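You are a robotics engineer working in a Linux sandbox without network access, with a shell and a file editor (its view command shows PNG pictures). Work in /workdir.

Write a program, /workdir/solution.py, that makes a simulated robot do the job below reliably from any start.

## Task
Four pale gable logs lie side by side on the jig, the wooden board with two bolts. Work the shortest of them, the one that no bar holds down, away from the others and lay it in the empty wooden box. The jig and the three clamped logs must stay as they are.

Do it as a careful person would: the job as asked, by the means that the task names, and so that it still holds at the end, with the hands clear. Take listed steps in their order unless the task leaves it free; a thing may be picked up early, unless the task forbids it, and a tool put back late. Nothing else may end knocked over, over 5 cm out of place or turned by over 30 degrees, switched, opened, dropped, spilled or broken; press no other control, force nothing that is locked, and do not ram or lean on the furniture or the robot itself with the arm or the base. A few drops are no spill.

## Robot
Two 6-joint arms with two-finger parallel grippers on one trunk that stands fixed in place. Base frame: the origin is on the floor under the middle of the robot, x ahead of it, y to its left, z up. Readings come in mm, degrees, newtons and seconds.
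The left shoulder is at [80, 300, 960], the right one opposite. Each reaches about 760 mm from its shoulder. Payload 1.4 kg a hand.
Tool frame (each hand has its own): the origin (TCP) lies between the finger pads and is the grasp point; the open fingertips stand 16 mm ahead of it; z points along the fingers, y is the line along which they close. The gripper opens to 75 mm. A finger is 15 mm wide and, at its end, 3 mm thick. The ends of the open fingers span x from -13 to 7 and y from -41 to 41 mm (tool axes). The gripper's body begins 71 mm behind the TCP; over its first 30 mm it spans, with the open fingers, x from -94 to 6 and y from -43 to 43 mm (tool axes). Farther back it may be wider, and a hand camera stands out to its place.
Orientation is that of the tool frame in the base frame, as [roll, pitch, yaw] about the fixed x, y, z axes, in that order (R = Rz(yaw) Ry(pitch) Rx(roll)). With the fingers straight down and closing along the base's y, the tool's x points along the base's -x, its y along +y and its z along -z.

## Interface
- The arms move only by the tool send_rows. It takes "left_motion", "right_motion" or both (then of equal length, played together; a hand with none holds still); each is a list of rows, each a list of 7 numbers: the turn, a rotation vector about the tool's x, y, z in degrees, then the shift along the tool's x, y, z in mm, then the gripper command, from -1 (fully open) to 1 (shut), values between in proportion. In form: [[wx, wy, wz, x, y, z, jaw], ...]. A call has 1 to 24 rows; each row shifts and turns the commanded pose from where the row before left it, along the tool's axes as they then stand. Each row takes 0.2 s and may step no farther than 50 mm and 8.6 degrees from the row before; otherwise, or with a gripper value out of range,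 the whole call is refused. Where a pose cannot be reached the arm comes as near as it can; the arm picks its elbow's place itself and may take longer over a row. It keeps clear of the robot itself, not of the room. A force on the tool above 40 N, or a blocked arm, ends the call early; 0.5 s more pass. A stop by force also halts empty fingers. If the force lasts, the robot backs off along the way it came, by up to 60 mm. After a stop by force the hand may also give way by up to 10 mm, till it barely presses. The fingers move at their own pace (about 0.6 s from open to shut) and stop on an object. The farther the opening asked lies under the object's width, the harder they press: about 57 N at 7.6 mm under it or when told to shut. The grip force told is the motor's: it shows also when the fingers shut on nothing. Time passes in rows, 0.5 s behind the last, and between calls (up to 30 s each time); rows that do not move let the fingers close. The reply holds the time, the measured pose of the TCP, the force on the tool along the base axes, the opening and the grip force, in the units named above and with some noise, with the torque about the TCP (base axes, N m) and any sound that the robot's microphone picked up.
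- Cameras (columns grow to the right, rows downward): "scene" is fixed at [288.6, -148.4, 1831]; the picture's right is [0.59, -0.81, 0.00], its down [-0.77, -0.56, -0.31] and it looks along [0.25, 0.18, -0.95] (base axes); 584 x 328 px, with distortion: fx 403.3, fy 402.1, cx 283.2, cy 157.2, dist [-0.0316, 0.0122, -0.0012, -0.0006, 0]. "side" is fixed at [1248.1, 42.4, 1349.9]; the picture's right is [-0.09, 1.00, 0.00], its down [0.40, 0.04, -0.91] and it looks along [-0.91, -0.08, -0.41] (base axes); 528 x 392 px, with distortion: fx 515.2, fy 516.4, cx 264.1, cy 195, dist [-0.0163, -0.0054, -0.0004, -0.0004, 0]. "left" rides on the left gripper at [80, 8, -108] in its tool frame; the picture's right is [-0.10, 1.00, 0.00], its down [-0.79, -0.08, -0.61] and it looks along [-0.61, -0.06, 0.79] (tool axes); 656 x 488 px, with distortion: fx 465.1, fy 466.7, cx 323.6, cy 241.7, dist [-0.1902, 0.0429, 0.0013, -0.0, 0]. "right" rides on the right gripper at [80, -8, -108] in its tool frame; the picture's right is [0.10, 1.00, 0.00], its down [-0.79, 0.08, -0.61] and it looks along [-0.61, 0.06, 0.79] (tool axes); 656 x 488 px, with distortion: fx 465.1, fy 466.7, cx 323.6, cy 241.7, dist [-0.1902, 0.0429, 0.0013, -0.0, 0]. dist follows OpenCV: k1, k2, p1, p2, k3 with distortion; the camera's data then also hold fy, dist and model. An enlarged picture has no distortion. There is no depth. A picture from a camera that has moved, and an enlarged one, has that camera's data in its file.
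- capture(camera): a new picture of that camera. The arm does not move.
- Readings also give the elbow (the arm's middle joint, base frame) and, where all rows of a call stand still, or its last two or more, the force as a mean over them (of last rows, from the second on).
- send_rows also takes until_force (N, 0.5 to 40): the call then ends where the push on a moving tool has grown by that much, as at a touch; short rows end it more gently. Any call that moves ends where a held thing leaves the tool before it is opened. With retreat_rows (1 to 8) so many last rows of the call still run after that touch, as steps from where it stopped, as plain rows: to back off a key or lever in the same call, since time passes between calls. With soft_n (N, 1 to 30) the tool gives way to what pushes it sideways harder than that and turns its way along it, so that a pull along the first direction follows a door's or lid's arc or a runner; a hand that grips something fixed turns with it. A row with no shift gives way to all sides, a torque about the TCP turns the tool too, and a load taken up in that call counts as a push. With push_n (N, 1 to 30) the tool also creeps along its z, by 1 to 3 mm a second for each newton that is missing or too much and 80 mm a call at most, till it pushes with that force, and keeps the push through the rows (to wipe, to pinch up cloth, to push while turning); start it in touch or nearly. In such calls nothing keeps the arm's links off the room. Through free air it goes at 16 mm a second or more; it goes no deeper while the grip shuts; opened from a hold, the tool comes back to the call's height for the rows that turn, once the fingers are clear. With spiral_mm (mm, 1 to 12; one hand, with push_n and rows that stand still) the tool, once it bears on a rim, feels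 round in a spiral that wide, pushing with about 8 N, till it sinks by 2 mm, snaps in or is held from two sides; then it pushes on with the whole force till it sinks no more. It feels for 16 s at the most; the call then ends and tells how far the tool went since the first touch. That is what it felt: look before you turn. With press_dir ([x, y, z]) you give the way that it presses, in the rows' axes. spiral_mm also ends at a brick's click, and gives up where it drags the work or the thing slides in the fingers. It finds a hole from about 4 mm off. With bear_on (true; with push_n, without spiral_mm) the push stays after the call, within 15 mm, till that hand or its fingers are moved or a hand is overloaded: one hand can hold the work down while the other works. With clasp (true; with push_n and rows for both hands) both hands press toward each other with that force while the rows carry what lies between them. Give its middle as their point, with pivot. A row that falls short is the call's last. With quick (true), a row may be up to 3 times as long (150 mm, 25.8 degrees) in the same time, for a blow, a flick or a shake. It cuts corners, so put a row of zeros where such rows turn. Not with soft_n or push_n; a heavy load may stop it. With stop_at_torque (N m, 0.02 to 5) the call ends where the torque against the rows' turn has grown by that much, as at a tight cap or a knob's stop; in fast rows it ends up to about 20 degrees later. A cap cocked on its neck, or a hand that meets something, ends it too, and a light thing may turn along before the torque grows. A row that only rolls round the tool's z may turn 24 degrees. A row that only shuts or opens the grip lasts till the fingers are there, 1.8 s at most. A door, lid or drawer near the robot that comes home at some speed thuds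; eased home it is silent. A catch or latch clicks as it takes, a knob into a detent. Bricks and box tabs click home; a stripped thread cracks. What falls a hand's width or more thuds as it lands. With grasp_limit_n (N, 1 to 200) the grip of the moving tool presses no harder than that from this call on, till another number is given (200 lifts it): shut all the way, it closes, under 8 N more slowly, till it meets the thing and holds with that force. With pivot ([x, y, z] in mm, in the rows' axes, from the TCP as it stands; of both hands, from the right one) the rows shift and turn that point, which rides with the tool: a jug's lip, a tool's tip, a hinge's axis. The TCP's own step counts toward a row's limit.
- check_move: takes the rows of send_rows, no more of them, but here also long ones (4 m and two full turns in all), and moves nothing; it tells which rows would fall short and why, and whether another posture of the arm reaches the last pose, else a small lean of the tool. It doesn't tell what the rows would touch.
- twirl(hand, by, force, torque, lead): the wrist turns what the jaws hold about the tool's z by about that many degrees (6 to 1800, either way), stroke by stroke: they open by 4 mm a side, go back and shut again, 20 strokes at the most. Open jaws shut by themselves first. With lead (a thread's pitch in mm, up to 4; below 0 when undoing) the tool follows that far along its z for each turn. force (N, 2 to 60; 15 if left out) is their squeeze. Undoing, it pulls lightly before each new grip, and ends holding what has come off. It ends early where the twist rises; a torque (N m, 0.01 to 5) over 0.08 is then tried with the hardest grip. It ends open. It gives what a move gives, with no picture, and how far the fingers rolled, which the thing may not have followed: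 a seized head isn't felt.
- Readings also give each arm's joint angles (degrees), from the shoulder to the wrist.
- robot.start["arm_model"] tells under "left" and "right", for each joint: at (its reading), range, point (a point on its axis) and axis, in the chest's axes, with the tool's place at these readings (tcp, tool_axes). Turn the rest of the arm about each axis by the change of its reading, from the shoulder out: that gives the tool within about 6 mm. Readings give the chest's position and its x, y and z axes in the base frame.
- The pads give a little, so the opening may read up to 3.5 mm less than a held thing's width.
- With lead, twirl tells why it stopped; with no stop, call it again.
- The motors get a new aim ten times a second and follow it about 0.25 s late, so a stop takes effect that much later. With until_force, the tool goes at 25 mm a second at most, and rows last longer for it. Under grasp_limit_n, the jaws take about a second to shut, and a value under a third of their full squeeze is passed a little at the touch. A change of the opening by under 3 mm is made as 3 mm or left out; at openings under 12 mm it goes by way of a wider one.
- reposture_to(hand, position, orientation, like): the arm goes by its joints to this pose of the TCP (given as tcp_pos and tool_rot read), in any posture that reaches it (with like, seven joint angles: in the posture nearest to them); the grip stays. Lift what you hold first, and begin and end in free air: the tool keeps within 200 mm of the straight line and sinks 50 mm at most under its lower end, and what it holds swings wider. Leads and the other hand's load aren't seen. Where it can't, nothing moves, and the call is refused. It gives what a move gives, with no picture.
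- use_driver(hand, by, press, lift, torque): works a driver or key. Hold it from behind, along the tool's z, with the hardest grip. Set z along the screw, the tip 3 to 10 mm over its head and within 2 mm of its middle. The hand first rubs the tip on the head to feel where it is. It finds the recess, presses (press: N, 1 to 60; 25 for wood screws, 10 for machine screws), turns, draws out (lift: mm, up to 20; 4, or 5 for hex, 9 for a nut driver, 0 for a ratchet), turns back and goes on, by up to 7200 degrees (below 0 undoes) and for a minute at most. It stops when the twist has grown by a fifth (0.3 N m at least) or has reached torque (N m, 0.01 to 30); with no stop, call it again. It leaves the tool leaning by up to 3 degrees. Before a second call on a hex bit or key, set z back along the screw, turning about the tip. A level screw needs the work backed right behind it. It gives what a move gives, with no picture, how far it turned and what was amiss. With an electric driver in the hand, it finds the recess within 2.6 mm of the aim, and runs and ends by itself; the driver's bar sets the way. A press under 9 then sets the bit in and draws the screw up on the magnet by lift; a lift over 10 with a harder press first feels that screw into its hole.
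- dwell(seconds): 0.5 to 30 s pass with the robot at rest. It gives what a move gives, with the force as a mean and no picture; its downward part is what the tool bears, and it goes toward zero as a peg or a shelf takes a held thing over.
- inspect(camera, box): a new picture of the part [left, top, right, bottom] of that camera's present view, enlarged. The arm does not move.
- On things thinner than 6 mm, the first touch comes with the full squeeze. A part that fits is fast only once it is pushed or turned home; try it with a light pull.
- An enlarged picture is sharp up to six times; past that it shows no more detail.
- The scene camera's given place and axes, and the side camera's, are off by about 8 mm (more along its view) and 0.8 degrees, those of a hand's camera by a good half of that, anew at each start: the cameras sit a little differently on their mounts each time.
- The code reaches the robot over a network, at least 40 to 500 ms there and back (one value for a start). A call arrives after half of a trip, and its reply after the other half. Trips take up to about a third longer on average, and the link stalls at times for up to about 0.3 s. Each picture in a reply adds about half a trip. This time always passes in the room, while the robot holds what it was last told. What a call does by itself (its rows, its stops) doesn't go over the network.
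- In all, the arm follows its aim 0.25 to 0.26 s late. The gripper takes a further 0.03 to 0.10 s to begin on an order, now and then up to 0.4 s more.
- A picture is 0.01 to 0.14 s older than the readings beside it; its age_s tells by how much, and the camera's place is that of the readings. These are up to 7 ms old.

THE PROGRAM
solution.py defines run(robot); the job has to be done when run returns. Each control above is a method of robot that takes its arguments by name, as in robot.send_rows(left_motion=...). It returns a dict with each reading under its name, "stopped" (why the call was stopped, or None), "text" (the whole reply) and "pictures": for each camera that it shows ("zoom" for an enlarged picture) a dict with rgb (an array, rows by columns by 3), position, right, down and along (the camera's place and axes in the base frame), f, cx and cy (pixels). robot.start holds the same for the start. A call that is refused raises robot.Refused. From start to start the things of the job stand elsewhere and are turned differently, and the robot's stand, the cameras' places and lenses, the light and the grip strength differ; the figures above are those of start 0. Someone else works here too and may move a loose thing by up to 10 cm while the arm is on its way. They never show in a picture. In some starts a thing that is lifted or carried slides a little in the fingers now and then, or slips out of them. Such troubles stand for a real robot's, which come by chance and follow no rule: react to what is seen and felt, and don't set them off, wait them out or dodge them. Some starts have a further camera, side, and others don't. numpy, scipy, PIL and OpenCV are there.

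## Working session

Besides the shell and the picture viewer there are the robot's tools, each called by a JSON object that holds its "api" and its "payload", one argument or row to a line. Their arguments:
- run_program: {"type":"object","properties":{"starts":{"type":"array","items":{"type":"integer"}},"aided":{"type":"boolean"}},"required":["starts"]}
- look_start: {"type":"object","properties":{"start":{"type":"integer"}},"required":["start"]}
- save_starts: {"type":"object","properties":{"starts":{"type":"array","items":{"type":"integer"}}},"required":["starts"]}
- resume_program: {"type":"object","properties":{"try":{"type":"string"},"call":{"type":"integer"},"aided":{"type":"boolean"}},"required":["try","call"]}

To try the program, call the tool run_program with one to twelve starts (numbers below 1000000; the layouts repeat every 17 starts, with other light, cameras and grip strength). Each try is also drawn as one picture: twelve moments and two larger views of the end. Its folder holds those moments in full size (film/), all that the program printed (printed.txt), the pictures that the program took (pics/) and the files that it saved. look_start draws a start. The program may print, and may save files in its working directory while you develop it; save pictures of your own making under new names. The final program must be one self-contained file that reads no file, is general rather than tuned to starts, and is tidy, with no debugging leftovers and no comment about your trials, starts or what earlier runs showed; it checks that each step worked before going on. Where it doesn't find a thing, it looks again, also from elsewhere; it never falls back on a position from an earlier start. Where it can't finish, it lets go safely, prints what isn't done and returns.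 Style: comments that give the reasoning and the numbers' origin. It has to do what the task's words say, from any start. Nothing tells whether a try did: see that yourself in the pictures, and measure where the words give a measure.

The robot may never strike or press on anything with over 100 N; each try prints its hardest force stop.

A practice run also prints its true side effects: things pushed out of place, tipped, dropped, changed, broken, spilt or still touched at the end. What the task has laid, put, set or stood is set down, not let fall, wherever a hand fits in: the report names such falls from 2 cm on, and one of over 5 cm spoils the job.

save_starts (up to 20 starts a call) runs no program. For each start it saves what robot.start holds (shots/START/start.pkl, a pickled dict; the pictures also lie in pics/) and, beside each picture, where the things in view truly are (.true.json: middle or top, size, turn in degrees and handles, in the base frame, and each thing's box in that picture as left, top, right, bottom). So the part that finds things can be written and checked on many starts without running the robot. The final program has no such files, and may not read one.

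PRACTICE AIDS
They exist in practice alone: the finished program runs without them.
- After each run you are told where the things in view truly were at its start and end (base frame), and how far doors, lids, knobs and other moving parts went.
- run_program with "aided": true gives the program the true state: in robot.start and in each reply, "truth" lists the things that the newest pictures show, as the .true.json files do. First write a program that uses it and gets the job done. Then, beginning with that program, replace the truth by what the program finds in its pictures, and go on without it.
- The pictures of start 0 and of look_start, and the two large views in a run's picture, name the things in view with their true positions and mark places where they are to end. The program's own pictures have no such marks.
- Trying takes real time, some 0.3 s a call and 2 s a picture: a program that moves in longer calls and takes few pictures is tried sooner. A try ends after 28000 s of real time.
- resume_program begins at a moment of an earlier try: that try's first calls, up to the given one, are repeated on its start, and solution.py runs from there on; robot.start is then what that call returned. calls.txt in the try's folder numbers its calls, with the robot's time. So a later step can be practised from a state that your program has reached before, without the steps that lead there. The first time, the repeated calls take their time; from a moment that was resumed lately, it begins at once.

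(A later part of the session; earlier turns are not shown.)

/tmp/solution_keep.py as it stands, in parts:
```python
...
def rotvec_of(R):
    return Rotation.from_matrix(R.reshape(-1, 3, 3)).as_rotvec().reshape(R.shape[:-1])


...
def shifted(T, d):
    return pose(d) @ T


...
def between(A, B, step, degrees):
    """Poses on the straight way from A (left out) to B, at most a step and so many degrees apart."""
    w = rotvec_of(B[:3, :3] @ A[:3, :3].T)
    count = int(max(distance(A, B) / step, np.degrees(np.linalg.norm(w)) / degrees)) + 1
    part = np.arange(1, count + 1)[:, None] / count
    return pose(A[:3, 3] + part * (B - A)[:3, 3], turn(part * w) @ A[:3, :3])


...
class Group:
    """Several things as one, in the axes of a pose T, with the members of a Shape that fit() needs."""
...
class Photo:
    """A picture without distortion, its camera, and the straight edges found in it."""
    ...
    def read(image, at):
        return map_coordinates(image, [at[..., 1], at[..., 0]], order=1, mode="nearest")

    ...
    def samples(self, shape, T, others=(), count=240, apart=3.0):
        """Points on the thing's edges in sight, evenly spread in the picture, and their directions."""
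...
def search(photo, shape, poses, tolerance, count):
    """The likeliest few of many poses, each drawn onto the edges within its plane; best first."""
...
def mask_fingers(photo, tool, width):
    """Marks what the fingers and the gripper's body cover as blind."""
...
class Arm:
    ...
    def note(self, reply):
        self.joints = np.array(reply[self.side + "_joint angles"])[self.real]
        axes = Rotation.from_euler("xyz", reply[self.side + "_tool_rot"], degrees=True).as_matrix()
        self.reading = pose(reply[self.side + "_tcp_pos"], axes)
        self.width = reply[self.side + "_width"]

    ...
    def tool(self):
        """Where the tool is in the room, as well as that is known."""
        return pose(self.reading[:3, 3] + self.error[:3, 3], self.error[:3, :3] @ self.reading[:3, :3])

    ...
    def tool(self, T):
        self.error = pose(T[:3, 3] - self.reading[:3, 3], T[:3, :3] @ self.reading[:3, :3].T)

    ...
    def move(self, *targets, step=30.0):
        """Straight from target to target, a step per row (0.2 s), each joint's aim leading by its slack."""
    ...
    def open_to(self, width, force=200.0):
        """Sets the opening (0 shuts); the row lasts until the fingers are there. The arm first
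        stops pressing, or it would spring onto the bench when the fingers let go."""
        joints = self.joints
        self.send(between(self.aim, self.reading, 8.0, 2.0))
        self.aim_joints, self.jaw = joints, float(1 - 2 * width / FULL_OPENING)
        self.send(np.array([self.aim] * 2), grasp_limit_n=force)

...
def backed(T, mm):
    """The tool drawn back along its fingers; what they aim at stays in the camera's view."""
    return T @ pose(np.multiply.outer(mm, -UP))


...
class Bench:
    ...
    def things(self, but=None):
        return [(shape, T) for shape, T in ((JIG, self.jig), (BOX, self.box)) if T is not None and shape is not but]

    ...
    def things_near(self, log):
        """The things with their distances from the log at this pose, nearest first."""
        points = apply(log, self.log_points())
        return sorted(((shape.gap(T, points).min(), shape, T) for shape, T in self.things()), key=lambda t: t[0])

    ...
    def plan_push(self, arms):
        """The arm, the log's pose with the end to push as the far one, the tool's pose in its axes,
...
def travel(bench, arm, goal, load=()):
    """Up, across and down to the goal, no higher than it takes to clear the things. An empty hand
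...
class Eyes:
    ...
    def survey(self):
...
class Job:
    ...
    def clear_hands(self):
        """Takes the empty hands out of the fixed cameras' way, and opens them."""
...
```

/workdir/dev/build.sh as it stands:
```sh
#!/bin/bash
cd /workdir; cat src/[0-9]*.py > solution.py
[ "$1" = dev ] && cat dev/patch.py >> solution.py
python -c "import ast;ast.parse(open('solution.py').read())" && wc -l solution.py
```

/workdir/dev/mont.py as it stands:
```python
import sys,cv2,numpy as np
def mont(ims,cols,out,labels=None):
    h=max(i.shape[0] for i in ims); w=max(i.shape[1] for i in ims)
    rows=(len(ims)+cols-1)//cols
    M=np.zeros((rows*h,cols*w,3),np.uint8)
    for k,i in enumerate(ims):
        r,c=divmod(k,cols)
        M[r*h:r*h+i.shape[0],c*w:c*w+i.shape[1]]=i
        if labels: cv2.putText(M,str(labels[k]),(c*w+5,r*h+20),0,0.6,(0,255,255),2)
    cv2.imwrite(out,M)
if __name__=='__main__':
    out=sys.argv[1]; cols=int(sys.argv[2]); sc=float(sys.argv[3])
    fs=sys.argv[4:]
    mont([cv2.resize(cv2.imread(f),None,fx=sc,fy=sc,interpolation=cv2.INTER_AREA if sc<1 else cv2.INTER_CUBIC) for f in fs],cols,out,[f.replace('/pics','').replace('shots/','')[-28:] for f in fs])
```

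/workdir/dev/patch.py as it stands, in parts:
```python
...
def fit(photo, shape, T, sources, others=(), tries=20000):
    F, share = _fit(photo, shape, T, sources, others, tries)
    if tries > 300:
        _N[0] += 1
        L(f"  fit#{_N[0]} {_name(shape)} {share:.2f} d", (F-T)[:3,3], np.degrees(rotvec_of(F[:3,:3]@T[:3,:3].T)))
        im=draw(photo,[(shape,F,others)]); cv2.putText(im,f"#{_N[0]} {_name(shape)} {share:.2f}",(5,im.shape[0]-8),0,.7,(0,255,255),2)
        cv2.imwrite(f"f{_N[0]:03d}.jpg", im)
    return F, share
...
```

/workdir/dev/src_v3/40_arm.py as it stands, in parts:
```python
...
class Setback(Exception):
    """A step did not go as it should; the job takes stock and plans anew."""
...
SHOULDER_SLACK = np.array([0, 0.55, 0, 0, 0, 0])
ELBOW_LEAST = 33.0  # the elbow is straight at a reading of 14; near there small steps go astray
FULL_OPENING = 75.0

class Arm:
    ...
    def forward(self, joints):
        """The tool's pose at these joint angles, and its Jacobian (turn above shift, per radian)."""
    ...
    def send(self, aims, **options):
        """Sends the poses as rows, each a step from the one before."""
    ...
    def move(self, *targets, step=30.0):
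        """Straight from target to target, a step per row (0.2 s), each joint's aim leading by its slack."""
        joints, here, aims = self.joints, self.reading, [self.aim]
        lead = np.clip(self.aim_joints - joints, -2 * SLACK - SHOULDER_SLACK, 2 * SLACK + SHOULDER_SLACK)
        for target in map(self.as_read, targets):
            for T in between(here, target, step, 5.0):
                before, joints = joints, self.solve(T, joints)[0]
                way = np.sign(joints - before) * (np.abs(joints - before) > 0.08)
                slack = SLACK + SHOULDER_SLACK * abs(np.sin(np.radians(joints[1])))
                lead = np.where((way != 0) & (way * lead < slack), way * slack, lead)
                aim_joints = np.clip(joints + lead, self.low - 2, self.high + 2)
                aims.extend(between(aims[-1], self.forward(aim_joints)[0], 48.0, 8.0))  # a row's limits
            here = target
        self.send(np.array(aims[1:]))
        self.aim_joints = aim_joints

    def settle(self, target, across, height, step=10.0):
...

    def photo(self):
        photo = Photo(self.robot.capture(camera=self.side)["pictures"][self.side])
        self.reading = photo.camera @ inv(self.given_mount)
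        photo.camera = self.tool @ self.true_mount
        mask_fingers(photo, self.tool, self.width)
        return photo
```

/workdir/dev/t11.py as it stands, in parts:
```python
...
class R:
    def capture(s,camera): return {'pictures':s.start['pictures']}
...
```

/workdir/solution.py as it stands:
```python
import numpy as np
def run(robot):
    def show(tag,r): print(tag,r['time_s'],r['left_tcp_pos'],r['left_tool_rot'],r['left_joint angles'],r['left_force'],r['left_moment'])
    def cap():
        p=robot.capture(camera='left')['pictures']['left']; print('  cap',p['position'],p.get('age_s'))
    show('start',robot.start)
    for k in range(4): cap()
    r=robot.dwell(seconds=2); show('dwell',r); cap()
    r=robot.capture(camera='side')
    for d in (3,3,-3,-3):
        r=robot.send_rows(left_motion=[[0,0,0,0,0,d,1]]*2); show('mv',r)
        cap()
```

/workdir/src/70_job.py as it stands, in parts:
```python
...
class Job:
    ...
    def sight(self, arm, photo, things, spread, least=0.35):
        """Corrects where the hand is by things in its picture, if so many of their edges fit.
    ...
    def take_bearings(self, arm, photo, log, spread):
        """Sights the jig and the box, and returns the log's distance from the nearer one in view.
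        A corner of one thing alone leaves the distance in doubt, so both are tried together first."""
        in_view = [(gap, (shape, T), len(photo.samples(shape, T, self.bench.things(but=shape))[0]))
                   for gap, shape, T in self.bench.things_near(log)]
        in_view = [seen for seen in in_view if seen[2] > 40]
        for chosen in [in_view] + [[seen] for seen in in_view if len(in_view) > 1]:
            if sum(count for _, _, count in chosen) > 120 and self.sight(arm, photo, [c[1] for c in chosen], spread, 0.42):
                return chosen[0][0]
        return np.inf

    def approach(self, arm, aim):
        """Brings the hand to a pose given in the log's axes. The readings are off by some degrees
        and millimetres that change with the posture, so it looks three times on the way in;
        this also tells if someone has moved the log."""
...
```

View /tmp/m.jpg

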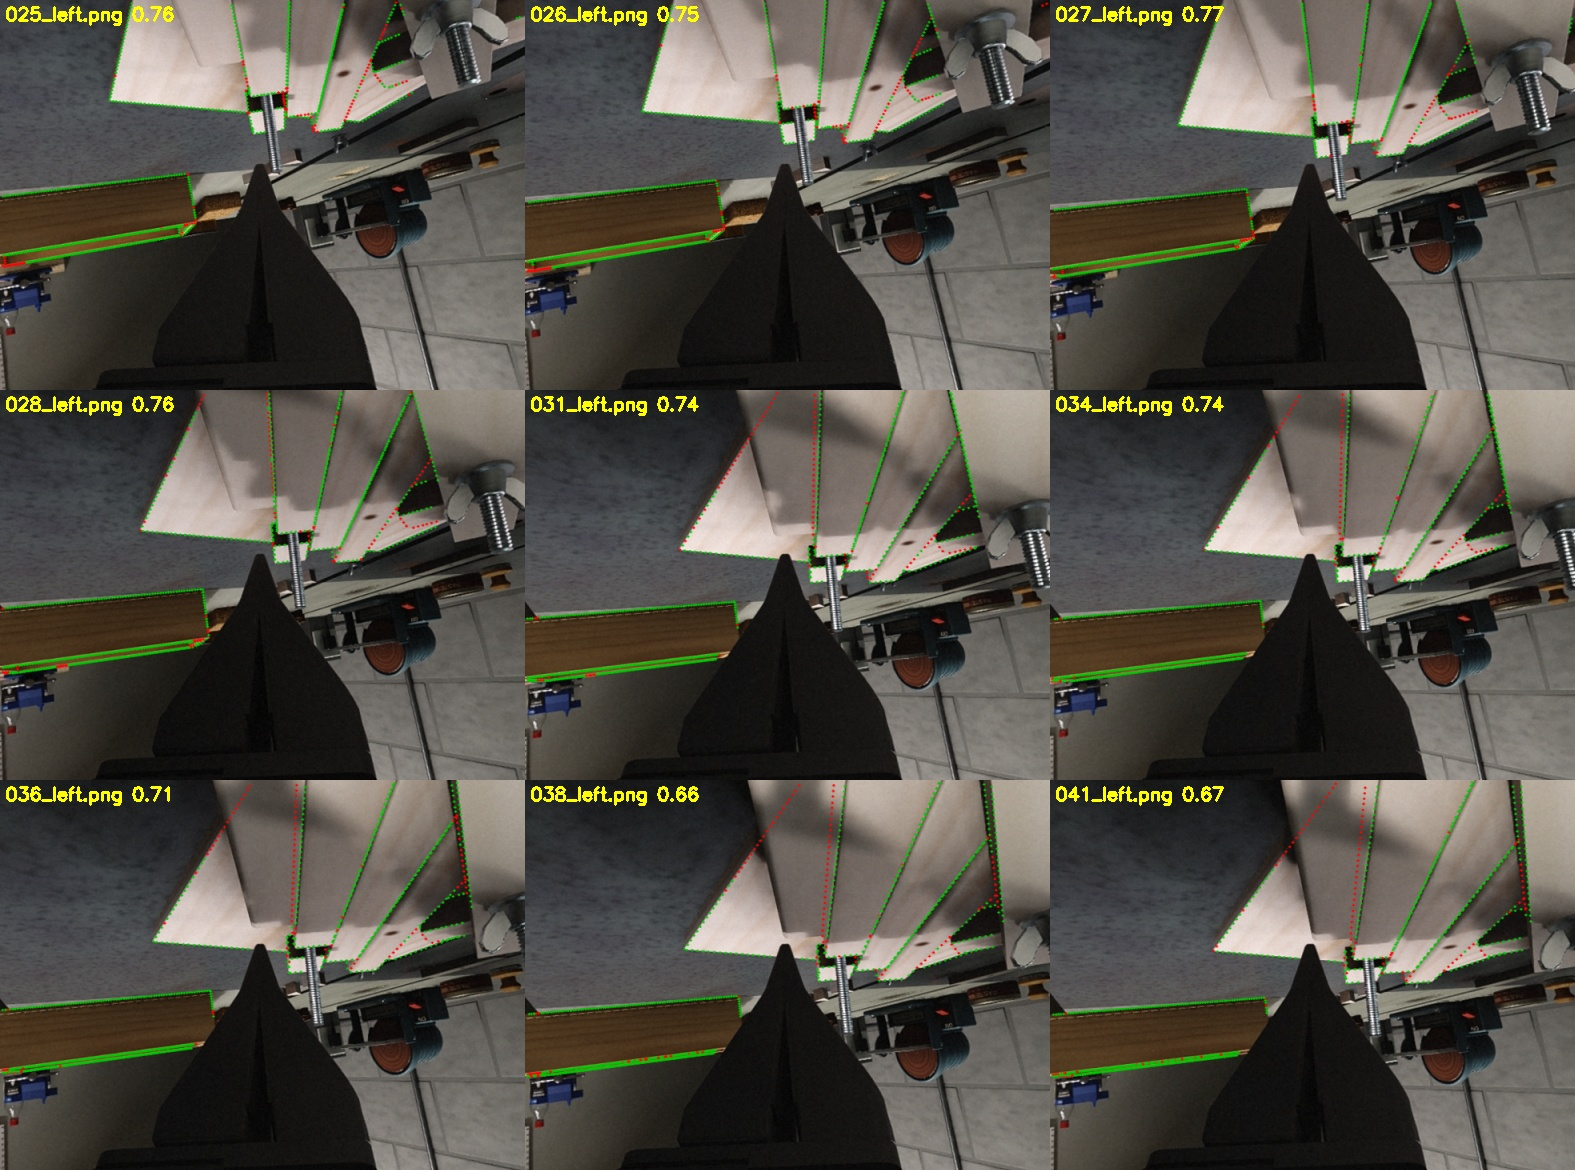

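```bash
cd /workdir && cat > dev/exp7.py <<'E'


def run(robot):
    np.set_printoptions(precision=1, suppress=True, linewidth=200)
    job = Job(robot); bench = job.bench
    job.clear_hands(); job.eyes.survey()
    arm, bench.log, start, stroke = bench.plan_push(job.arms)
    arm.open_to(0)
    aim = bench.log @ start
    G = Group(bench.things(), bench.jig)
    def series(tag, n=4):
        q = arm.joints; lead = arm.aim_joints - q
        pics = [robot.capture(camera=arm.side)["pictures"][arm.side] for _ in range(n)]
        arm.note(robot.dwell(seconds=1.5))
        pics.append(robot.capture(camera=arm.side)["pictures"][arm.side])
        out = []
        for p in pics:
            ph = Photo(p); tool = ph.camera @ inv(arm.given_mount); ph.camera = tool @ arm.true_mount; mask_fingers(ph, tool, 0)
            seen, share = fit(ph, G, bench.jig, [(tool[:3, 3], 4, 18)], [], 40000)
            t = bench.jig @ inv(seen) @ tool
            out.append(f"{(t - tool)[0, 3]:.0f},{(t - tool)[2, 3]:.0f},{np.degrees(rotvec_of(t[:3, :3] @ tool[:3, :3].T))[1]:.1f}({share:.2f})")
        print(tag, q, lead, " ".join(out))
        return t
    near, far = backed(aim, 95), shifted(backed(aim, 48), [0, 0, 15])
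    mid = shifted(near, [-90, 40, 0])
    travel(bench, arm, near); arm.tool = series("park->near")
    arm.move(far, step=30); series("near->far 30")
    arm.move(near, step=30); series("far->near 30")
    arm.move(far, step=10); series("near->far 10")
    arm.move(near, step=10); series("far->near 10")
    arm.move(far, step=4); series("near->far 4")
    arm.move(mid, step=30); series("far->mid 30")
    arm.move(near, step=30); series("mid->near 30")
    arm.move(mid, step=30); series("near->mid 30")
    arm.move(shifted(far, [-8, 0, 0]), step=30); series("mid->far-8 30")
    arm.move(mid, step=30)
    arm.move(shifted(far, [-16, 0, 0]), step=30); series("mid->far-16 30")
    arm.move(mid, step=30)
    arm.move(shifted(far, [8, 0, 0]), step=30); series("mid->far+8 30")
E
dev/build.sh; cat dev/exp7.py >> solution.py
```

```text
1231 solution.py
```

{"api": "run_program", "payload": {
  "starts": [6,11],
  "aided": true
}}

```text
start 6: the program ran to its end; ended at 132 s after 101 calls; force stops 0; side effects: none; picture: runs/025_start6/film.png
truly, at the start (base frame, mm): shortest gable log middle [586.0, 121.0, 887.0], turned -60.0 degrees; kit box top [580.0, -299.0, 875.0], turned -170.0 degrees; short gable log middle [602.0, 131.0, 888.0], turned -60.0 degrees; long gable log middle [619.0, 141.0, 890.0], turned -60.0 degrees; kit box middle [580.0, -299.0, 900.0], turned -170.0 degrees; longest gable log middle [636.0, 151.0, 891.0], turned -60.0 degrees; small parts jig middle [667.0, 180.0, 905.0], turned -90.0 degrees; long hold-down bar middle [659.0, 147.0, 906.0], turned -33.0 degrees; left wing nut middle [661.0, 145.0, 921.0], turned -90.0 degrees; heel block middle [717.0, 111.0, 897.0], turned -120.0 degrees; heel block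 middle [665.0, 21.0, 893.0], turned -60.0 degrees; eraser middle [785.0, 340.0, 876.0], turned -102.0 degrees
truly, at the end (base frame, mm): shortest gable log middle [586.0, 121.0, 887.0], turned -60.0 degrees; kit box top [580.0, -299.0, 875.0], turned -170.0 degrees; short gable log middle [602.0, 131.0, 888.0], turned -60.0 degrees; long gable log middle [619.0, 141.0, 890.0], turned -60.0 degrees; longest gable log middle [636.0, 151.0, 891.0], turned -60.0 degrees; left wing nut middle [661.0, 145.0, 921.0], turned -90.0 degrees; long hold-down bar middle [659.0, 147.0, 906.0], turned -33.0 degrees; heel block middle [665.0, 21.0, 893.0], turned -60.0 degrees; small parts jig middle [667.0, 180.0, 905.0], turned -90.0 degrees; heel block middle [717.0, 111.0, 897.0], turned -120.0 degrees; kit box middle [580.0, -299.0, 900.0], turned -170.0 degrees; right wing nut middle [830.0, -100.0, 878.0], turned -90.0 degrees; eraser middle [785.0, 340.0, 876.0], turned -102.0 degrees; pine offcut middle [794.0, -150.0, 877.0], turned -125.0 degrees; table insert middle [950.0, 100.0, 865.0], turned -90.0 degrees; pine offcut middle [800.0, -195.0, 877.0], turned -9.0 degrees
park->near [ 14.7  42.3  52.9  50.3  65.7 -38.3] [ 0.3  0.1 -0.1  0.1 -0.2 -0.4] -2,12,-5.1(0.73) -2,13,-5.1(0.74) -2,13,-5.1(0.73) -2,13,-5.1(0.73) -2,13,-5.1(0.73)
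near->far 30 [ 16.   59.1  31.3  62.   65.7 -37.9] [ 0.4 -1.1  1.4 -2.4  0.5  0.5] 11,47,-10.1(0.75) 23,49,-5.2(0.32) -7,39,-8.7(0.43) 6,34,-9.1(0.74) -9,7,-4.9(0.73)
far->near 30 [ 14.1  51.2  38.4  61.7  64.9 -40.5] [-0.2 -0.7  0.1  1.4 -0.4 -0.1] -13,-6,-3.2(0.74) -12,-3,-3.5(0.72) -6,8,-5.0(0.74) -6,8,-5.1(0.74) -6,8,-5.1(0.74)
near->far 10 [ 16.2  58.   31.2  59.8  65.8 -37.7] [ 0.2  0.   1.5 -0.9  0.4  0.3] -8,9,-5.2(0.73) -9,8,-5.1(0.72) -9,8,-5.1(0.73) -9,8,-5.1(0.73) -9,8,-5.0(0.73)
far->near 10 [ 14.1  51.3  40.4  62.6  64.9 -40.2] [-0.2 -0.4 -1.9  0.5 -0.4 -0.4] -9,2,-4.2(0.72) -6,8,-5.0(0.74) -5,8,-5.1(0.74) -5,8,-5.0(0.74) -5,8,-5.0(0.76)
near->far 4 [ 16.1  58.1  32.4  59.1  65.9 -37.7] [ 0.3 -0.1  0.  -0.2  0.3  0.3] -9,8,-5.0(0.74) -9,8,-5.0(0.74) -9,8,-5.0(0.74) -9,8,-5.1(0.74) -9,8,-5.0(0.74)
far->mid 30 [ 11.6  22.3  84.6  43.7  63.9 -42.6] [-0.1  0.3 -0.2  1.8 -0.5 -0.3] -37,-47,2.1(0.58) -38,-44,2.6(0.57) -35,-39,2.4(0.59) -31,-31,1.4(0.61) -0,12,-5.4(0.66)
mid->near 30 [ 14.1  53.7  34.8  65.1  65.1 -40.3] [ 0.2 -1.2  2.5 -1.8  0.   0.3] 14,44,-10.0(0.74) 15,50,-11.0(0.74) -0,47,-9.5(0.42) 13,45,-10.7(0.74) -6,7,-5.0(0.74)
near->mid 30 [ 11.5  22.1  84.3  44.5  63.5 -42.5] [-0.   0.   0.4  0.7 -0.1 -0.4] -32,-39,1.2(0.60) -32,-37,1.4(0.60) -29,-30,1.2(0.62) -25,-24,0.1(0.62) -0,12,-5.4(0.67)
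mid->far-8 30 [ 16.3  57.5  32.8  62.4  65.9 -38.1] [ 0.4  0.2 -0.2 -0.8  0.3  0.4] 15,49,-10.4(0.74) 1,55,-9.0(0.36) -3,51,-8.7(0.38) 13,49,-11.1(0.74) -7,7,-5.0(0.73)
mid->far-16 30 [ 16.5  54.7  38.3  60.9  65.8 -38.1] [ 0.4 -0.9  1.7 -2.3  0.5  0.6] 7,29,-8.0(0.74) 5,26,-7.6(0.74) 2,18,-6.4(0.74) -2,11,-5.4(0.73) -4,9,-5.0(0.72)
mid->far+8 30 [ 15.8  58.2  33.3  58.1  65.7 -37.6] [ 0.4  0.1 -0.6 -1.2  0.5  0.5] 22,50,-5.8(0.37) 24,53,-7.4(0.34) -3,47,-8.7(0.42) 11,44,-10.2(0.76) -8,8,-4.9(0.74)

start 11: the program ran to its end; ended at 134 s after 101 calls; force stops 0; side effects: none; picture: runs/025_start11/film.png
truly, at the start (base frame, mm): shortest gable log middle [536.0, 221.0, 887.0], turned -60.0 degrees; kit box top [545.0, -73.0, 875.0], turned 178.0 degrees; short gable log middle [552.0, 231.0, 888.0], turned -60.0 degrees; long gable log middle [569.0, 241.0, 890.0], turned -60.0 degrees; longest gable log middle [586.0, 251.0, 891.0], turned -60.0 degrees; long hold-down bar middle [609.0, 247.0, 906.0], turned -33.0 degrees; left wing nut middle [611.0, 245.0, 921.0], turned -90.0 degrees; small parts jig middle [617.0, 280.0, 905.0], turned -90.0 degrees; kit box middle [545.0, -73.0, 900.0], turned 178.0 degrees; heel block middle [615.0, 121.0, 893.0], turned -60.0 degrees; heel block middle [667.0, 211.0, 897.0], turned -120.0 degrees; sanding block middle [750.0, -320.0, 885.0], turned -82.0 degrees; eraser middle [735.0, 440.0, 876.0], turned -102.0 degrees; pine offcut middle [741.0, -140.0, 877.0], turned -133.0 degrees; pine offcut middle [750.0, -95.0, 877.0], turned -9.0 degrees; safety glasses middle [761.0, -565.0, 892.0], turned -170.0 degrees
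truly, at the end (base frame, mm): shortest gable log middle [536.0, 221.0, 887.0], turned -60.0 degrees; kit box top [545.0, -73.0, 875.0], turned 178.0 degrees; short gable log middle [552.0, 231.0, 888.0], turned -60.0 degrees; long gable log middle [569.0, 241.0, 890.0], turned -60.0 degrees; left wing nut middle [611.0, 245.0, 921.0], turned -90.0 degrees; long hold-down bar middle [609.0, 247.0, 906.0], turned -33.0 degrees; longest gable log middle [586.0, 251.0, 891.0], turned -60.0 degrees; heel block middle [615.0, 121.0, 893.0], turned -60.0 degrees; heel block middle [667.0, 211.0, 897.0], turned -120.0 degrees; small parts jig middle [617.0, 280.0, 905.0], turned -90.0 degrees; kit box middle [545.0, -73.0, 900.0], turned 178.0 degrees; right wing nut middle [780.0, 0.0, 878.0], turned -90.0 degrees; pine offcut middle [744.0, -50.0, 877.0], turned -125.0 degrees; eraser middle [735.0, 440.0, 876.0], turned -102.0 degrees; pine offcut middle [750.0, -95.0, 877.0], turned -9.0 degrees; table insert middle [900.0, 200.0, 865.0], turned -90.0 degrees
park->near [  5.5  32.2  64.   59.4  66.7 -50.3] [ 0.2 -0.2  0.6 -0.5 -0.2  0. ] 0,4,-0.2(0.68) 0,4,-0.2(0.68) 0,4,-0.2(0.68) 0,4,-0.2(0.67) 0,4,-0.2(0.68)
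near->far 30 [ 10.9  38.5  60.8  57.1  71.7 -47.9] [ 0.2  0.6 -0.5 -0.6  0.2  0.1] 0,3,0.0(0.70) 0,3,0.0(0.69) 0,3,0.0(0.69) 0,3,0.0(0.69) 0,3,0.0(0.68)
far->near 30 [  8.6  34.   62.4  60.3  70.7 -49.9] [-0.1 -0.6  0.1  0.6 -0.3 -0.5] 0,3,-0.0(0.65) 0,3,-0.0(0.64) 0,3,-0.1(0.65) 0,3,-0.0(0.65) 0,3,-0.1(0.65)
near->far 10 [ 10.7  38.4  61.   56.9  71.2 -48. ] [ 0.4  0.7 -0.7 -0.2  0.7  0.2] 0,4,-0.0(0.69) 0,4,0.0(0.68) 0,3,-0.0(0.68) 0,3,-0.0(0.69) 0,3,-0.0(0.69)
far->near 10 [  8.6  34.2  62.2  60.5  70.5 -50.4] [-0.1 -0.8  0.3  0.4 -0.1 -0. ] 0,3,-0.1(0.66) 0,3,-0.1(0.66) 0,3,-0.1(0.66) 0,3,-0.1(0.66) 0,3,-0.1(0.66)
near->far 4 [ 10.8  38.6  60.5  57.6  71.5 -48.2] [ 0.3  0.5 -0.2 -0.9  0.4  0.4] 0,3,0.0(0.69) 0,3,-0.0(0.69) 0,3,-0.0(0.69) 0,3,0.0(0.69) 0,3,0.0(0.70)
far->mid 30 [  4.1  11.7  93.2  53.2  68.9 -54.4] [ 0.2 -0.7  0.6  0.3 -0.2 -0.2] 1,4,-0.3(0.55) 1,4,-0.3(0.56) 1,4,-0.3(0.55) 1,4,-0.3(0.56) 1,4,-0.2(0.55)
mid->near 30 [  8.6  33.6  63.1  60.1  70.6 -50.2] [ 0.3  1.  -1.2  0.8  0.4  0.3] 1,4,-0.1(0.66) 1,4,-0.1(0.65) 1,4,-0.1(0.66) 1,4,-0.1(0.66) 1,4,-0.1(0.66)
near->mid 30 [  4.2  11.8  93.4  52.7  68.9 -54.4] [ 0.1 -0.8  0.4  0.1 -0.2 -0.2] 1,4,-0.2(0.56) 1,4,-0.2(0.55) 1,4,-0.2(0.56) 1,4,-0.2(0.55) 1,4,-0.3(0.56)
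mid->far-8 30 [ 10.8  36.2  64.3  55.9  71.5 -48.1] [ 0.5  0.6 -0.2 -0.   0.4  0.5] 1,4,-0.0(0.67) 1,4,-0.0(0.67) 0,4,-0.0(0.67) 0,4,-0.0(0.67) 1,4,-0.0(0.67)
mid->far-16 30 [ 11.1  33.8  68.2  54.1  71.8 -47.7] [ 0.4  0.8 -0.6  0.4  0.2  0.3] 1,3,0.0(0.65) 1,3,0.0(0.64) 1,3,0.0(0.65) 1,3,0.0(0.65) 1,3,0.0(0.64)
mid->far+8 30 [ 10.6  40.5  57.4  58.6  71.2 -48.5] [ 0.3  1.1 -1.1  0.5  0.6  0.6] 1,3,-0.1(0.70) 1,3,-0.1(0.69) 1,3,-0.1(0.70) 1,3,-0.1(0.70) 0,3,-0.1(0.69)
```

```bash
cd /workdir && for d in runs/016_* runs/017_* runs/019_* runs/020_* runs/021_* runs/022_*; do echo "$(basename $d): $(grep -E '^  fit#[0-9]+ h|^(pick|push|deliver) ' $d/log.txt | awk '{ if ($1 ~ /^fit/) printf "%s%s ", substr($2,2), substr($3,2); else printf "| %s: ", substr($1,1,2)}' | sed 's/JIGBOX/JB/g;s/JIG/J/g;s/BOX/B/g;s/LOG/L/g' | cut -c1-330)"; done
```

```text
016_start3: | pu: | pi: | de: | pi: | pi: | de: 
016_start7: | pu: | pi: | de: | pi: | pi: | de: | pi: | de: 
017_start17: | pu: JB.65 JB.69 JB.66 | pi: JB.53 JB.55 JB.55 | de: JB.63 | pi: BJ.51 BJ.53 BJ.55 | de: B.59 B.50 
017_start18: | pu: JB.68 JB.71 JB.72 | pi: JB.54 JB.54 JB.52 | de: JB.56 | pi: JB.57 JB.57 JB.57 | de: B.65 B.61 
017_start19: | pu: JB.77 JB.78 JB.78 | pi: JB.59 JB.58 JB.56 | de: B.71 | pi: BJ.67 L.90 B.69 L.05 | pi: BJ.62 L.67 BJ.65 L.69 BJ.64 L.63 | de: B.58 B.63 
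017_start21: | pu: JB.68 JB.68 JB.68 | pi: JB.50 JB.49 JB.47 | de: BJ.51 | pi: BJ.51 BJ.50 BJ.50 | de: B.53 B.54 
017_start22: | pu: JB.68 JB.71 JB.72 | pi: JB.57 JB.57 J.54 | de: | pi: JB.52 JB.57 JB.57 | de: JB.60 | pi: JB.70 JB.69 JB.67 | de: B.63 B.63 
017_start23: | pu: JB.72 JB.70 JB.63 | pi: JB.58 JB.54 JB.46 | de: JB.60 | pi: JB.64 L.91 JB.64 L.83 JB.64 L.82 | de: B.54 B.56 
019_start25: | pu: JB.65 JB.68 JB.68 | pi: JB.57 JB.56 JB.60 | de: JB.42 J.46 | pi: JB.46 JB.52 JB.56 | de: B.57 B.57 
019_start26: | pu: JB.62 JB.69 JB.69 | pi: JB.52 JB.54 JB.53 | de: BJ.62 | pi: BJ.54 L.77 BJ.53 L.76 BJ.45 L.78 | de: | pi: BJ.57 B.49 B.38 Le.73 | de: B.55 B.43 
019_start27: | pu: JB.60 JB.64 JB.64 | pi: JB.42 J.39 B.66 L.50 JB.45 JB.48 | de: JB.70 | pi: JB.51 JB.49 JB.44 | de: B.55 B.60 
019_start28: | pu: JB.75 JB.73 JB.75 | pi: JB.54 JB.52 JB.52 | de: B.64 B.61 
019_start29: | pu: JB.71 JB.76 JB.74 | pi: JB.60 JB.59 JB.57 | de: JB.69 | pi: JB.66 JB.67 JB.64 | de: B.64 B.62 
019_start31: | pu: JB.68 JB.71 JB.73 | pi: JB.53 JB.52 JB.51 | de: BJ.55 | pi: BJ.58 BJ.58 | pi: BJ.63 BJ.58 BJ.55 | de: B.58 B.60 
020_start30: | pu: JB.71 JB.75 JB.74 | pi: JB.55 JB.57 JB.57 | de: | pu: | pi: BJ.46 B.49 B.33 L.43 | pi: BJ.51 BJ.45 BJ.46 | pi: BJ.49 BJ.45 B.59 | de: 
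020_start32: | pu: JB.73 JB.77 JB.73 | pi: JB.60 JB.56 JB.58 | de: | pi: JB.69 JB.66 JB.63 | de: | pi: JB.60 JB.54 JB.52 | de: | pi: BJ.56 BJ.50 BJ.55 | de: B.68 B.60 
020_start33: | pu: JB.53 JB.56 JB.59 | pi: JB.62 JB.62 JB.63 | de: | pi: JB.64 JB.64 JB.60 | de: J.71 | pi: JB.56 J.55 J.50 | de: | pi: JB.54 JB.55 JB.56 | de: | pi: BJ.58 BJ.54 B.52 | de: B.13 | de: B.59 B.53 
020_start34: | pu: JB.69 JB.67 JB.66 | pi: JB.53 JB.50 JB.54 | de: | pu: | pi: JB.60 
021_start30: | pu: JB.69 JB.76 JB.73 | pi: JB.61 JB.59 JB.61 | de: | pi: B.68 B.66 B.64 | de: | pi: B.72 B.72 
021_start34: | pu: JB.67 JB.67 JB.67 | pi: JB.48 JB.47 JB.51 | de: BJ.51 | pi: BJ.57 BJ.55 BJ.53 | de: | pi: B.64 B.53 B.58 | de: | pi: B.63 B.59 B.61 | pi: B.66 B.58 B.53 | pi: B.63 B.55 B.46 | pi: B.61 B.57 B.52 | de: B.52 B.53 
021_start38: | pu: JB.60 JB.65 JB.63 | pi: JB.51 JB.54 JB.57 | de: BJ.43 | pi: BJ.58 BJ.60 BJ.61 | de: | pi: BJ.64 BJ.64 BJ.59 | de: | pi: BJ.62 BJ.65 BJ.61 | de: | pi: BJ.65 BJ.63 BJ.51 | de: B.18 | de: B.60 B.60 
021_start41: | pu: JB.70 JB.72 JB.73 | pi: JB.60 JB.59 JB.60 | de: BJ.58 | pi: BJ.59 BJ.58 BJ.56 | de: | pi: BJ.64 BJ.57 BJ.56 | de: 
021_start44: | pu: JB.64 JB.70 JB.67 | pi: JB.51 JB.54 JB.57 | de: JB.76 | pi: JB.54 L.72 JB.52 L.72 JB.50 L.72 | de: 
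022_start11: | pu: JB.67 JB.68 JB.69 | pi: JB.56 JB.57 JB.56 | de: B.55 B.52 
022_start12: | pu: JB.63 JB.65 JB.66 | pi: JB.56 JB.57 JB.57 | de: JB.55 | pi: JB.67 JB.64 JB.60 | de: B.66 B.68 
022_start16: | pu: JB.62 JB.67 JB.68 | pi: JB.56 JB.58 JB.55 | de: J.58 | pi: JB.50 J.45 J.48 | de: B.57 B.60 
022_start6: | pu: JB.74 JB.29 J.24 B.46 L.72 JB.27 J.29 B.54 L.55 | pu: JB.65 JB.19 J.20 B.39 L.25 | pu: JB.74 JB.17 J.14 B.35 L.32 | pu: JB.73 JB.21 J.22 B.40 L.33 | pu: JB.74 JB.28 J.22 B.43 L.46 JB.24 J.18 B.74 L.83 | pu: JB.40 J.30 B.68 L.74 JB.20 J.15 B.36 L.32 | pu: JB.73 JB.21 J.15 B.40 L.37 JB.21 J.18 B.28 L.30 
022_start8: | pu: JB.66 JB.71 JB.74 | pi: JB.55 JB.57 JB.55 | de: JB.49 | pi: JB.47 JB.51 JB.55 | de: B.56 B.57 
022_start9: | pu: JB.63 JB.71 JB.65 | pi: JB.52 JB.52 JB.50 | de: BJ.62 | pi: BJ.54 L.87 BJ.53 L.81 BJ.50 L.78 | de: B.66 B.57 
```

```bash
cd /workdir && cp -r src dev/src_v4 && python - <<'E'
import re
def sub(path, old, new):
    s=open(path).read(); assert s.count(old)==1,(path,old,s.count(old)); open(path,'w').write(s.replace(old,new))
A='src/40_arm.py'
sub(A,'''ELBOW_LEAST = 33.0  # the elbow is straight at a reading of 14; near there small steps go astray
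''','''ELBOW_STRAIGHT, ELBOW_LEAST = 14.0, 33.0  # readings; near the straight elbow small steps go astray
# Measured with the hand's camera: when the elbow moves fast near there, the hand strays from its
# readings by up to 55 mm for 2 s. At 1.4 degrees a row it keeps to them even at the least bend.
# A row may turn the elbow by this much times the square of its bend, which is 0.8 degrees there.
ELBOW_PACE = 0.0022
''')
sub(A,'''                aim_joints = np.clip(joints + lead, self.low - 2, self.high + 2)
                aims.extend(between(aims[-1], self.forward(aim_joints)[0], 48.0, 8.0))  # a row's limits
            here = target
        self.send(np.array(aims[1:]))
        self.aim_joints = aim_joints
''','''                bend = max(min(before[2], joints[2]), ELBOW_LEAST) - ELBOW_STRAIGHT
                rows = int(abs(joints[2] - before[2]) / (ELBOW_PACE * bend ** 2)) + 1
                course = np.clip(np.linspace(before, joints, rows + 1)[1:] + lead, self.low - 2, self.high + 2)
                for aim in self.forward(course)[0]:
                    aims.extend(between(aims[-1], aim, 48.0, 8.0))  # a row's limits
            here = target
        self.send(np.array(aims[1:]))
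        self.aim_joints = course[-1]
''')
sub(A,'''        """Straight from target to target, a step per row (0.2 s), each joint's aim leading by its slack."""''',
'''        """Straight from target to target, a step per row (0.2 s) at most, each joint's aim leading by its slack."""''')
sub(A,'''    def photo(self):
        photo = Photo(''','''    def photo(self):
        self.note(self.robot.dwell(seconds=1.0))  # the hand comes to rest later than its readings
        photo = Photo(''')
J='src/70_job.py'
sub(J,'''        """Sights the jig and the box, and returns the log's distance from the nearer one in view.
        A corner of one thing alone leaves the distance in doubt, so both are tried together first."""
        in_view = [(gap, (shape, T), len(photo.samples(shape, T, self.bench.things(but=shape))[0]))
                   for gap, shape, T in self.bench.things_near(log)]
        in_view = [seen for seen in in_view if seen[2] > 40]
        for chosen in [in_view] + [[seen] for seen in in_view if len(in_view) > 1]:
            if sum(count for _, _, count in chosen) > 120 and self.sight(arm, photo, [c[1] for c in chosen], spread, 0.42):
                return chosen[0][0]
        return np.inf
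''','''        """Sights the jig and the box, and returns the log's distance from the nearer one in view.
        A corner of one thing alone leaves the distance in doubt, so both are fitted together.
        True fits come to 0.42 or more, false ones to 0.3, or 0.4 where the search is wide."""
        in_view = [(gap, (shape, T), len(photo.samples(shape, T, self.bench.things(but=shape))[0]))
                   for gap, shape, T in self.bench.things_near(log)]
        in_view = [seen for seen in in_view if seen[2] > 40]
        if sum(count for _, _, count in in_view) < 120:
            return np.inf
        for doubted, least in ((spread, 0.37), ((4, 18), 0.45)):
            if self.sight(arm, photo, [thing for _, thing, _ in in_view], doubted, least):
                return in_view[0][0]
        raise Setback("the jig or the box is not where it was seen")
''')
E
dev/build.sh; cat dev/exp7.py >> solution.py
```

```text
1242 solution.py
```

{"api": "run_program", "payload": {
  "starts": [6],
  "aided": true
}}

```text
start 6: the program ran to its end; ended at 174 s after 106 calls; force stops 0; side effects: none; picture: runs/026_start6/film.png
truly, at the start (base frame, mm): shortest gable log middle [586.0, 121.0, 887.0], turned -60.0 degrees; kit box top [580.0, -299.0, 875.0], turned -170.0 degrees; short gable log middle [602.0, 131.0, 888.0], turned -60.0 degrees; long gable log middle [619.0, 141.0, 890.0], turned -60.0 degrees; kit box middle [580.0, -299.0, 900.0], turned -170.0 degrees; longest gable log middle [636.0, 151.0, 891.0], turned -60.0 degrees; small parts jig middle [667.0, 180.0, 905.0], turned -90.0 degrees; long hold-down bar middle [659.0, 147.0, 906.0], turned -33.0 degrees; left wing nut middle [661.0, 145.0, 921.0], turned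 -90.0 degrees; heel block middle [717.0, 111.0, 897.0], turned -120.0 degrees; heel block middle [665.0, 21.0, 893.0], turned -60.0 degrees; eraser middle [785.0, 340.0, 876.0], turned -102.0 degrees
truly, at the end (base frame, mm): shortest gable log middle [586.0, 121.0, 887.0], turned -60.0 degrees; kit box top [580.0, -299.0, 875.0], turned -170.0 degrees; short gable log middle [602.0, 131.0, 888.0], turned -60.0 degrees; long gable log middle [619.0, 141.0, 890.0], turned -60.0 degrees; left wing nut middle [661.0, 145.0, 921.0], turned -90.0 degrees; longest gable log middle [636.0, 151.0, 891.0], turned -60.0 degrees; long hold-down bar middle [659.0, 147.0, 906.0], turned -33.0 degrees; heel block middle [665.0, 21.0, 893.0], turned -60.0 degrees; small parts jig middle [667.0, 180.0, 905.0], turned -90.0 degrees; heel block middle [717.0, 111.0, 897.0], turned -120.0 degrees; kit box middle [580.0, -299.0, 900.0], turned -170.0 degrees; right wing nut middle [830.0, -100.0, 878.0], turned -90.0 degrees; eraser middle [785.0, 340.0, 876.0], turned -102.0 degrees; pine offcut middle [794.0, -150.0, 877.0], turned -125.0 degrees; table insert middle [950.0, 100.0, 865.0], turned -90.0 degrees; pine offcut middle [800.0, -195.0, 877.0], turned -9.0 degrees
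park->near [ 14.8  43.   51.3  51.7  65.8 -38.4] [ 0.1 -0.6  1.4 -1.3 -0.4 -0.3] -2,12,-5.1(0.73) -2,13,-5.1(0.73) -2,13,-5.1(0.72) -2,13,-5.1(0.73) -2,13,-5.1(0.73)
near->far 30 [ 16.1  57.8  31.9  60.2  65.4 -37.8] [ 0.3  0.2  0.8 -0.7  0.   0.3] -8,8,-5.1(0.73) -8,8,-5.1(0.73) -8,8,-5.1(0.73) -8,8,-5.1(0.73) -8,8,-5.1(0.73)
far->near 30 [ 13.9  51.3  39.3  61.7  64.6 -40.3] [-0.1 -0.1 -1.5  1.8 -0.3 -0.4] -5,9,-5.0(0.76) -5,9,-5.0(0.75) -5,9,-5.0(0.76) -5,9,-5.0(0.75) -5,9,-5.0(0.75)
near->far 10 [ 16.1  56.8  34.8  58.   65.7 -37.5] [ 0.3  1.2 -2.4  0.8  0.4  0. ] -10,7,-4.8(0.74) -9,8,-5.1(0.73) -9,8,-5.1(0.73) -9,8,-5.1(0.73) -9,9,-5.1(0.74)
far->near 10 [ 14.1  51.6  37.8  63.2  64.9 -40.4] [-0.3 -0.4 -0.3  0.6 -0.6 -0.3] -5,9,-5.0(0.74) -5,9,-5.1(0.73) -5,9,-5.1(0.74) -5,9,-5.1(0.73) -5,9,-5.1(0.75)
near->far 4 [ 16.1  57.6  32.7  59.2  65.6 -37.7] [ 0.3  0.4 -0.  -0.4  0.5  0.2] -9,8,-5.1(0.74) -9,8,-5.0(0.74) -9,8,-5.0(0.74) -9,8,-5.0(0.73) -9,8,-5.0(0.74)
far->mid 30 [ 11.7  23.1  84.2  45.1  63.7 -42.6] [-0.2 -0.4 -0.   0.5 -0.4 -0.4] 0,12,-5.4(0.66) 0,12,-5.4(0.65) 0,12,-5.4(0.66) 0,12,-5.4(0.65) 0,12,-5.4(0.66)
mid->near 30 [ 14.   51.5  38.2  63.1  64.7 -40.2] [ 0.3  1.2 -1.3  0.5  0.3  0.1] -5,8,-5.1(0.74) -5,8,-5.1(0.74) -5,8,-5.1(0.74) -5,8,-5.1(0.74) -5,8,-5.1(0.74)
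near->mid 30 [ 11.4  22.9  84.3  45.8  63.5 -42.9] [ 0.1 -0.2 -0.1 -0.1 -0.2 -0.1] 0,11,-5.4(0.64) 0,11,-5.4(0.64) 0,11,-5.4(0.64) 0,11,-5.4(0.64) 0,11,-5.4(0.65)
mid->far-8 30 [ 16.2  56.4  33.9  61.4  65.3 -38.3] [ 0.4  1.3 -1.2  0.1  0.8  0.6] -7,8,-5.1(0.72) -7,8,-5.1(0.73) -7,8,-5.1(0.73) -7,8,-5.1(0.72) -7,8,-5.1(0.72)
mid->far-16 30 [ 16.5  53.1  40.2  58.8  65.6 -38.3] [ 0.4  1.  -0.8 -0.2  0.6  0.7] -4,9,-5.1(0.73) -4,9,-5.1(0.73) -4,9,-5.1(0.73) -4,9,-5.1(0.73) -4,9,-5.1(0.72)
mid->far+8 30 [ 15.8  57.7  33.8  56.2  65.9 -37.5] [ 0.3  0.6 -1.1  0.6  0.2  0.3] -9,9,-5.0(0.75) -9,9,-5.0(0.75) -9,9,-5.0(0.74) -9,9,-5.0(0.75) -9,9,-5.0(0.74)
```

```bash
cd /workdir/runs && f() { n=$(grep -E "fit#[0-9]+ $2 0.$3" $1/log.txt | head -1 | sed -E 's/.*fit#([0-9]+).*/\1/'); printf "%s/f%03d.jpg " $1 $n; }; python ../dev/mont.py /tmp/m.jpg 3 0.8 $(f 019_start25 hJIGBOX 42) $(f 021_start38 hBOXJIG 43) $(f 019_start26 hBOX 43) $(f 019_start27 hJIGBOX 42) $(f 019_start27 hJIGBOX 44) $(f 019_start26 hBOX 38) $(f 022_start8 hJIGBOX 49) $(f 022_start8 hJIGBOX 47) $(f 022_start16 hJIG 45)
```

```text
(no output)
```

View /tmp/m.jpg

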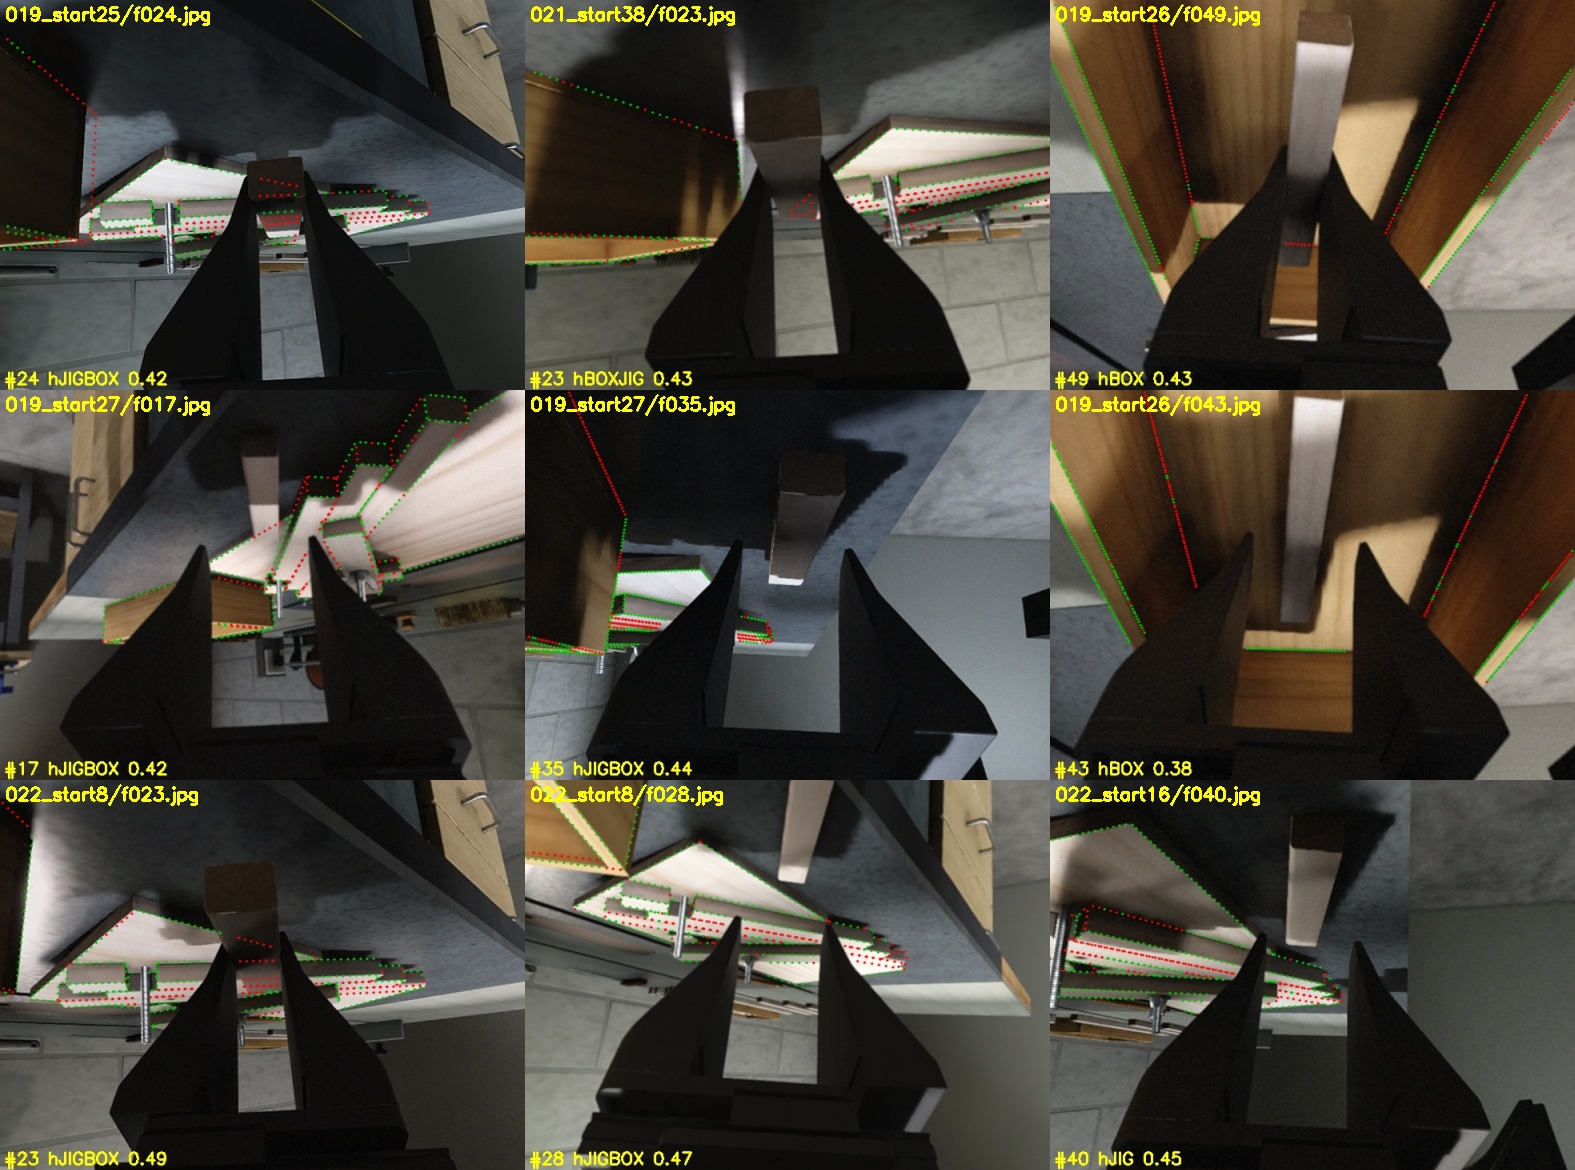

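```bash
cd /workdir && python - <<'E'
def sub(path, old, new):
    s=open(path).read(); assert s.count(old)==1,(path,old,s.count(old)); open(path,'w').write(s.replace(old,new))
J='src/70_job.py'
sub(J,'''        True fits come to 0.42 or more, false ones to 0.3, or 0.4 where the search is wide."""''',
'''        False fits reach 0.3, or 0.4 in a wide search. True ones mostly pass 0.5, but fall to 0.38
        in deep shadow; so a weak fit counts only if a wide search finds no good one."""''')
sub(J,'''((spread, 0.37), ((4, 18), 0.45))''','''((spread, 0.45), ((4, 18), 0.5), (spread, 0.32))''')
E
dev/build.sh dev
```

```text
1318 solution.py
```

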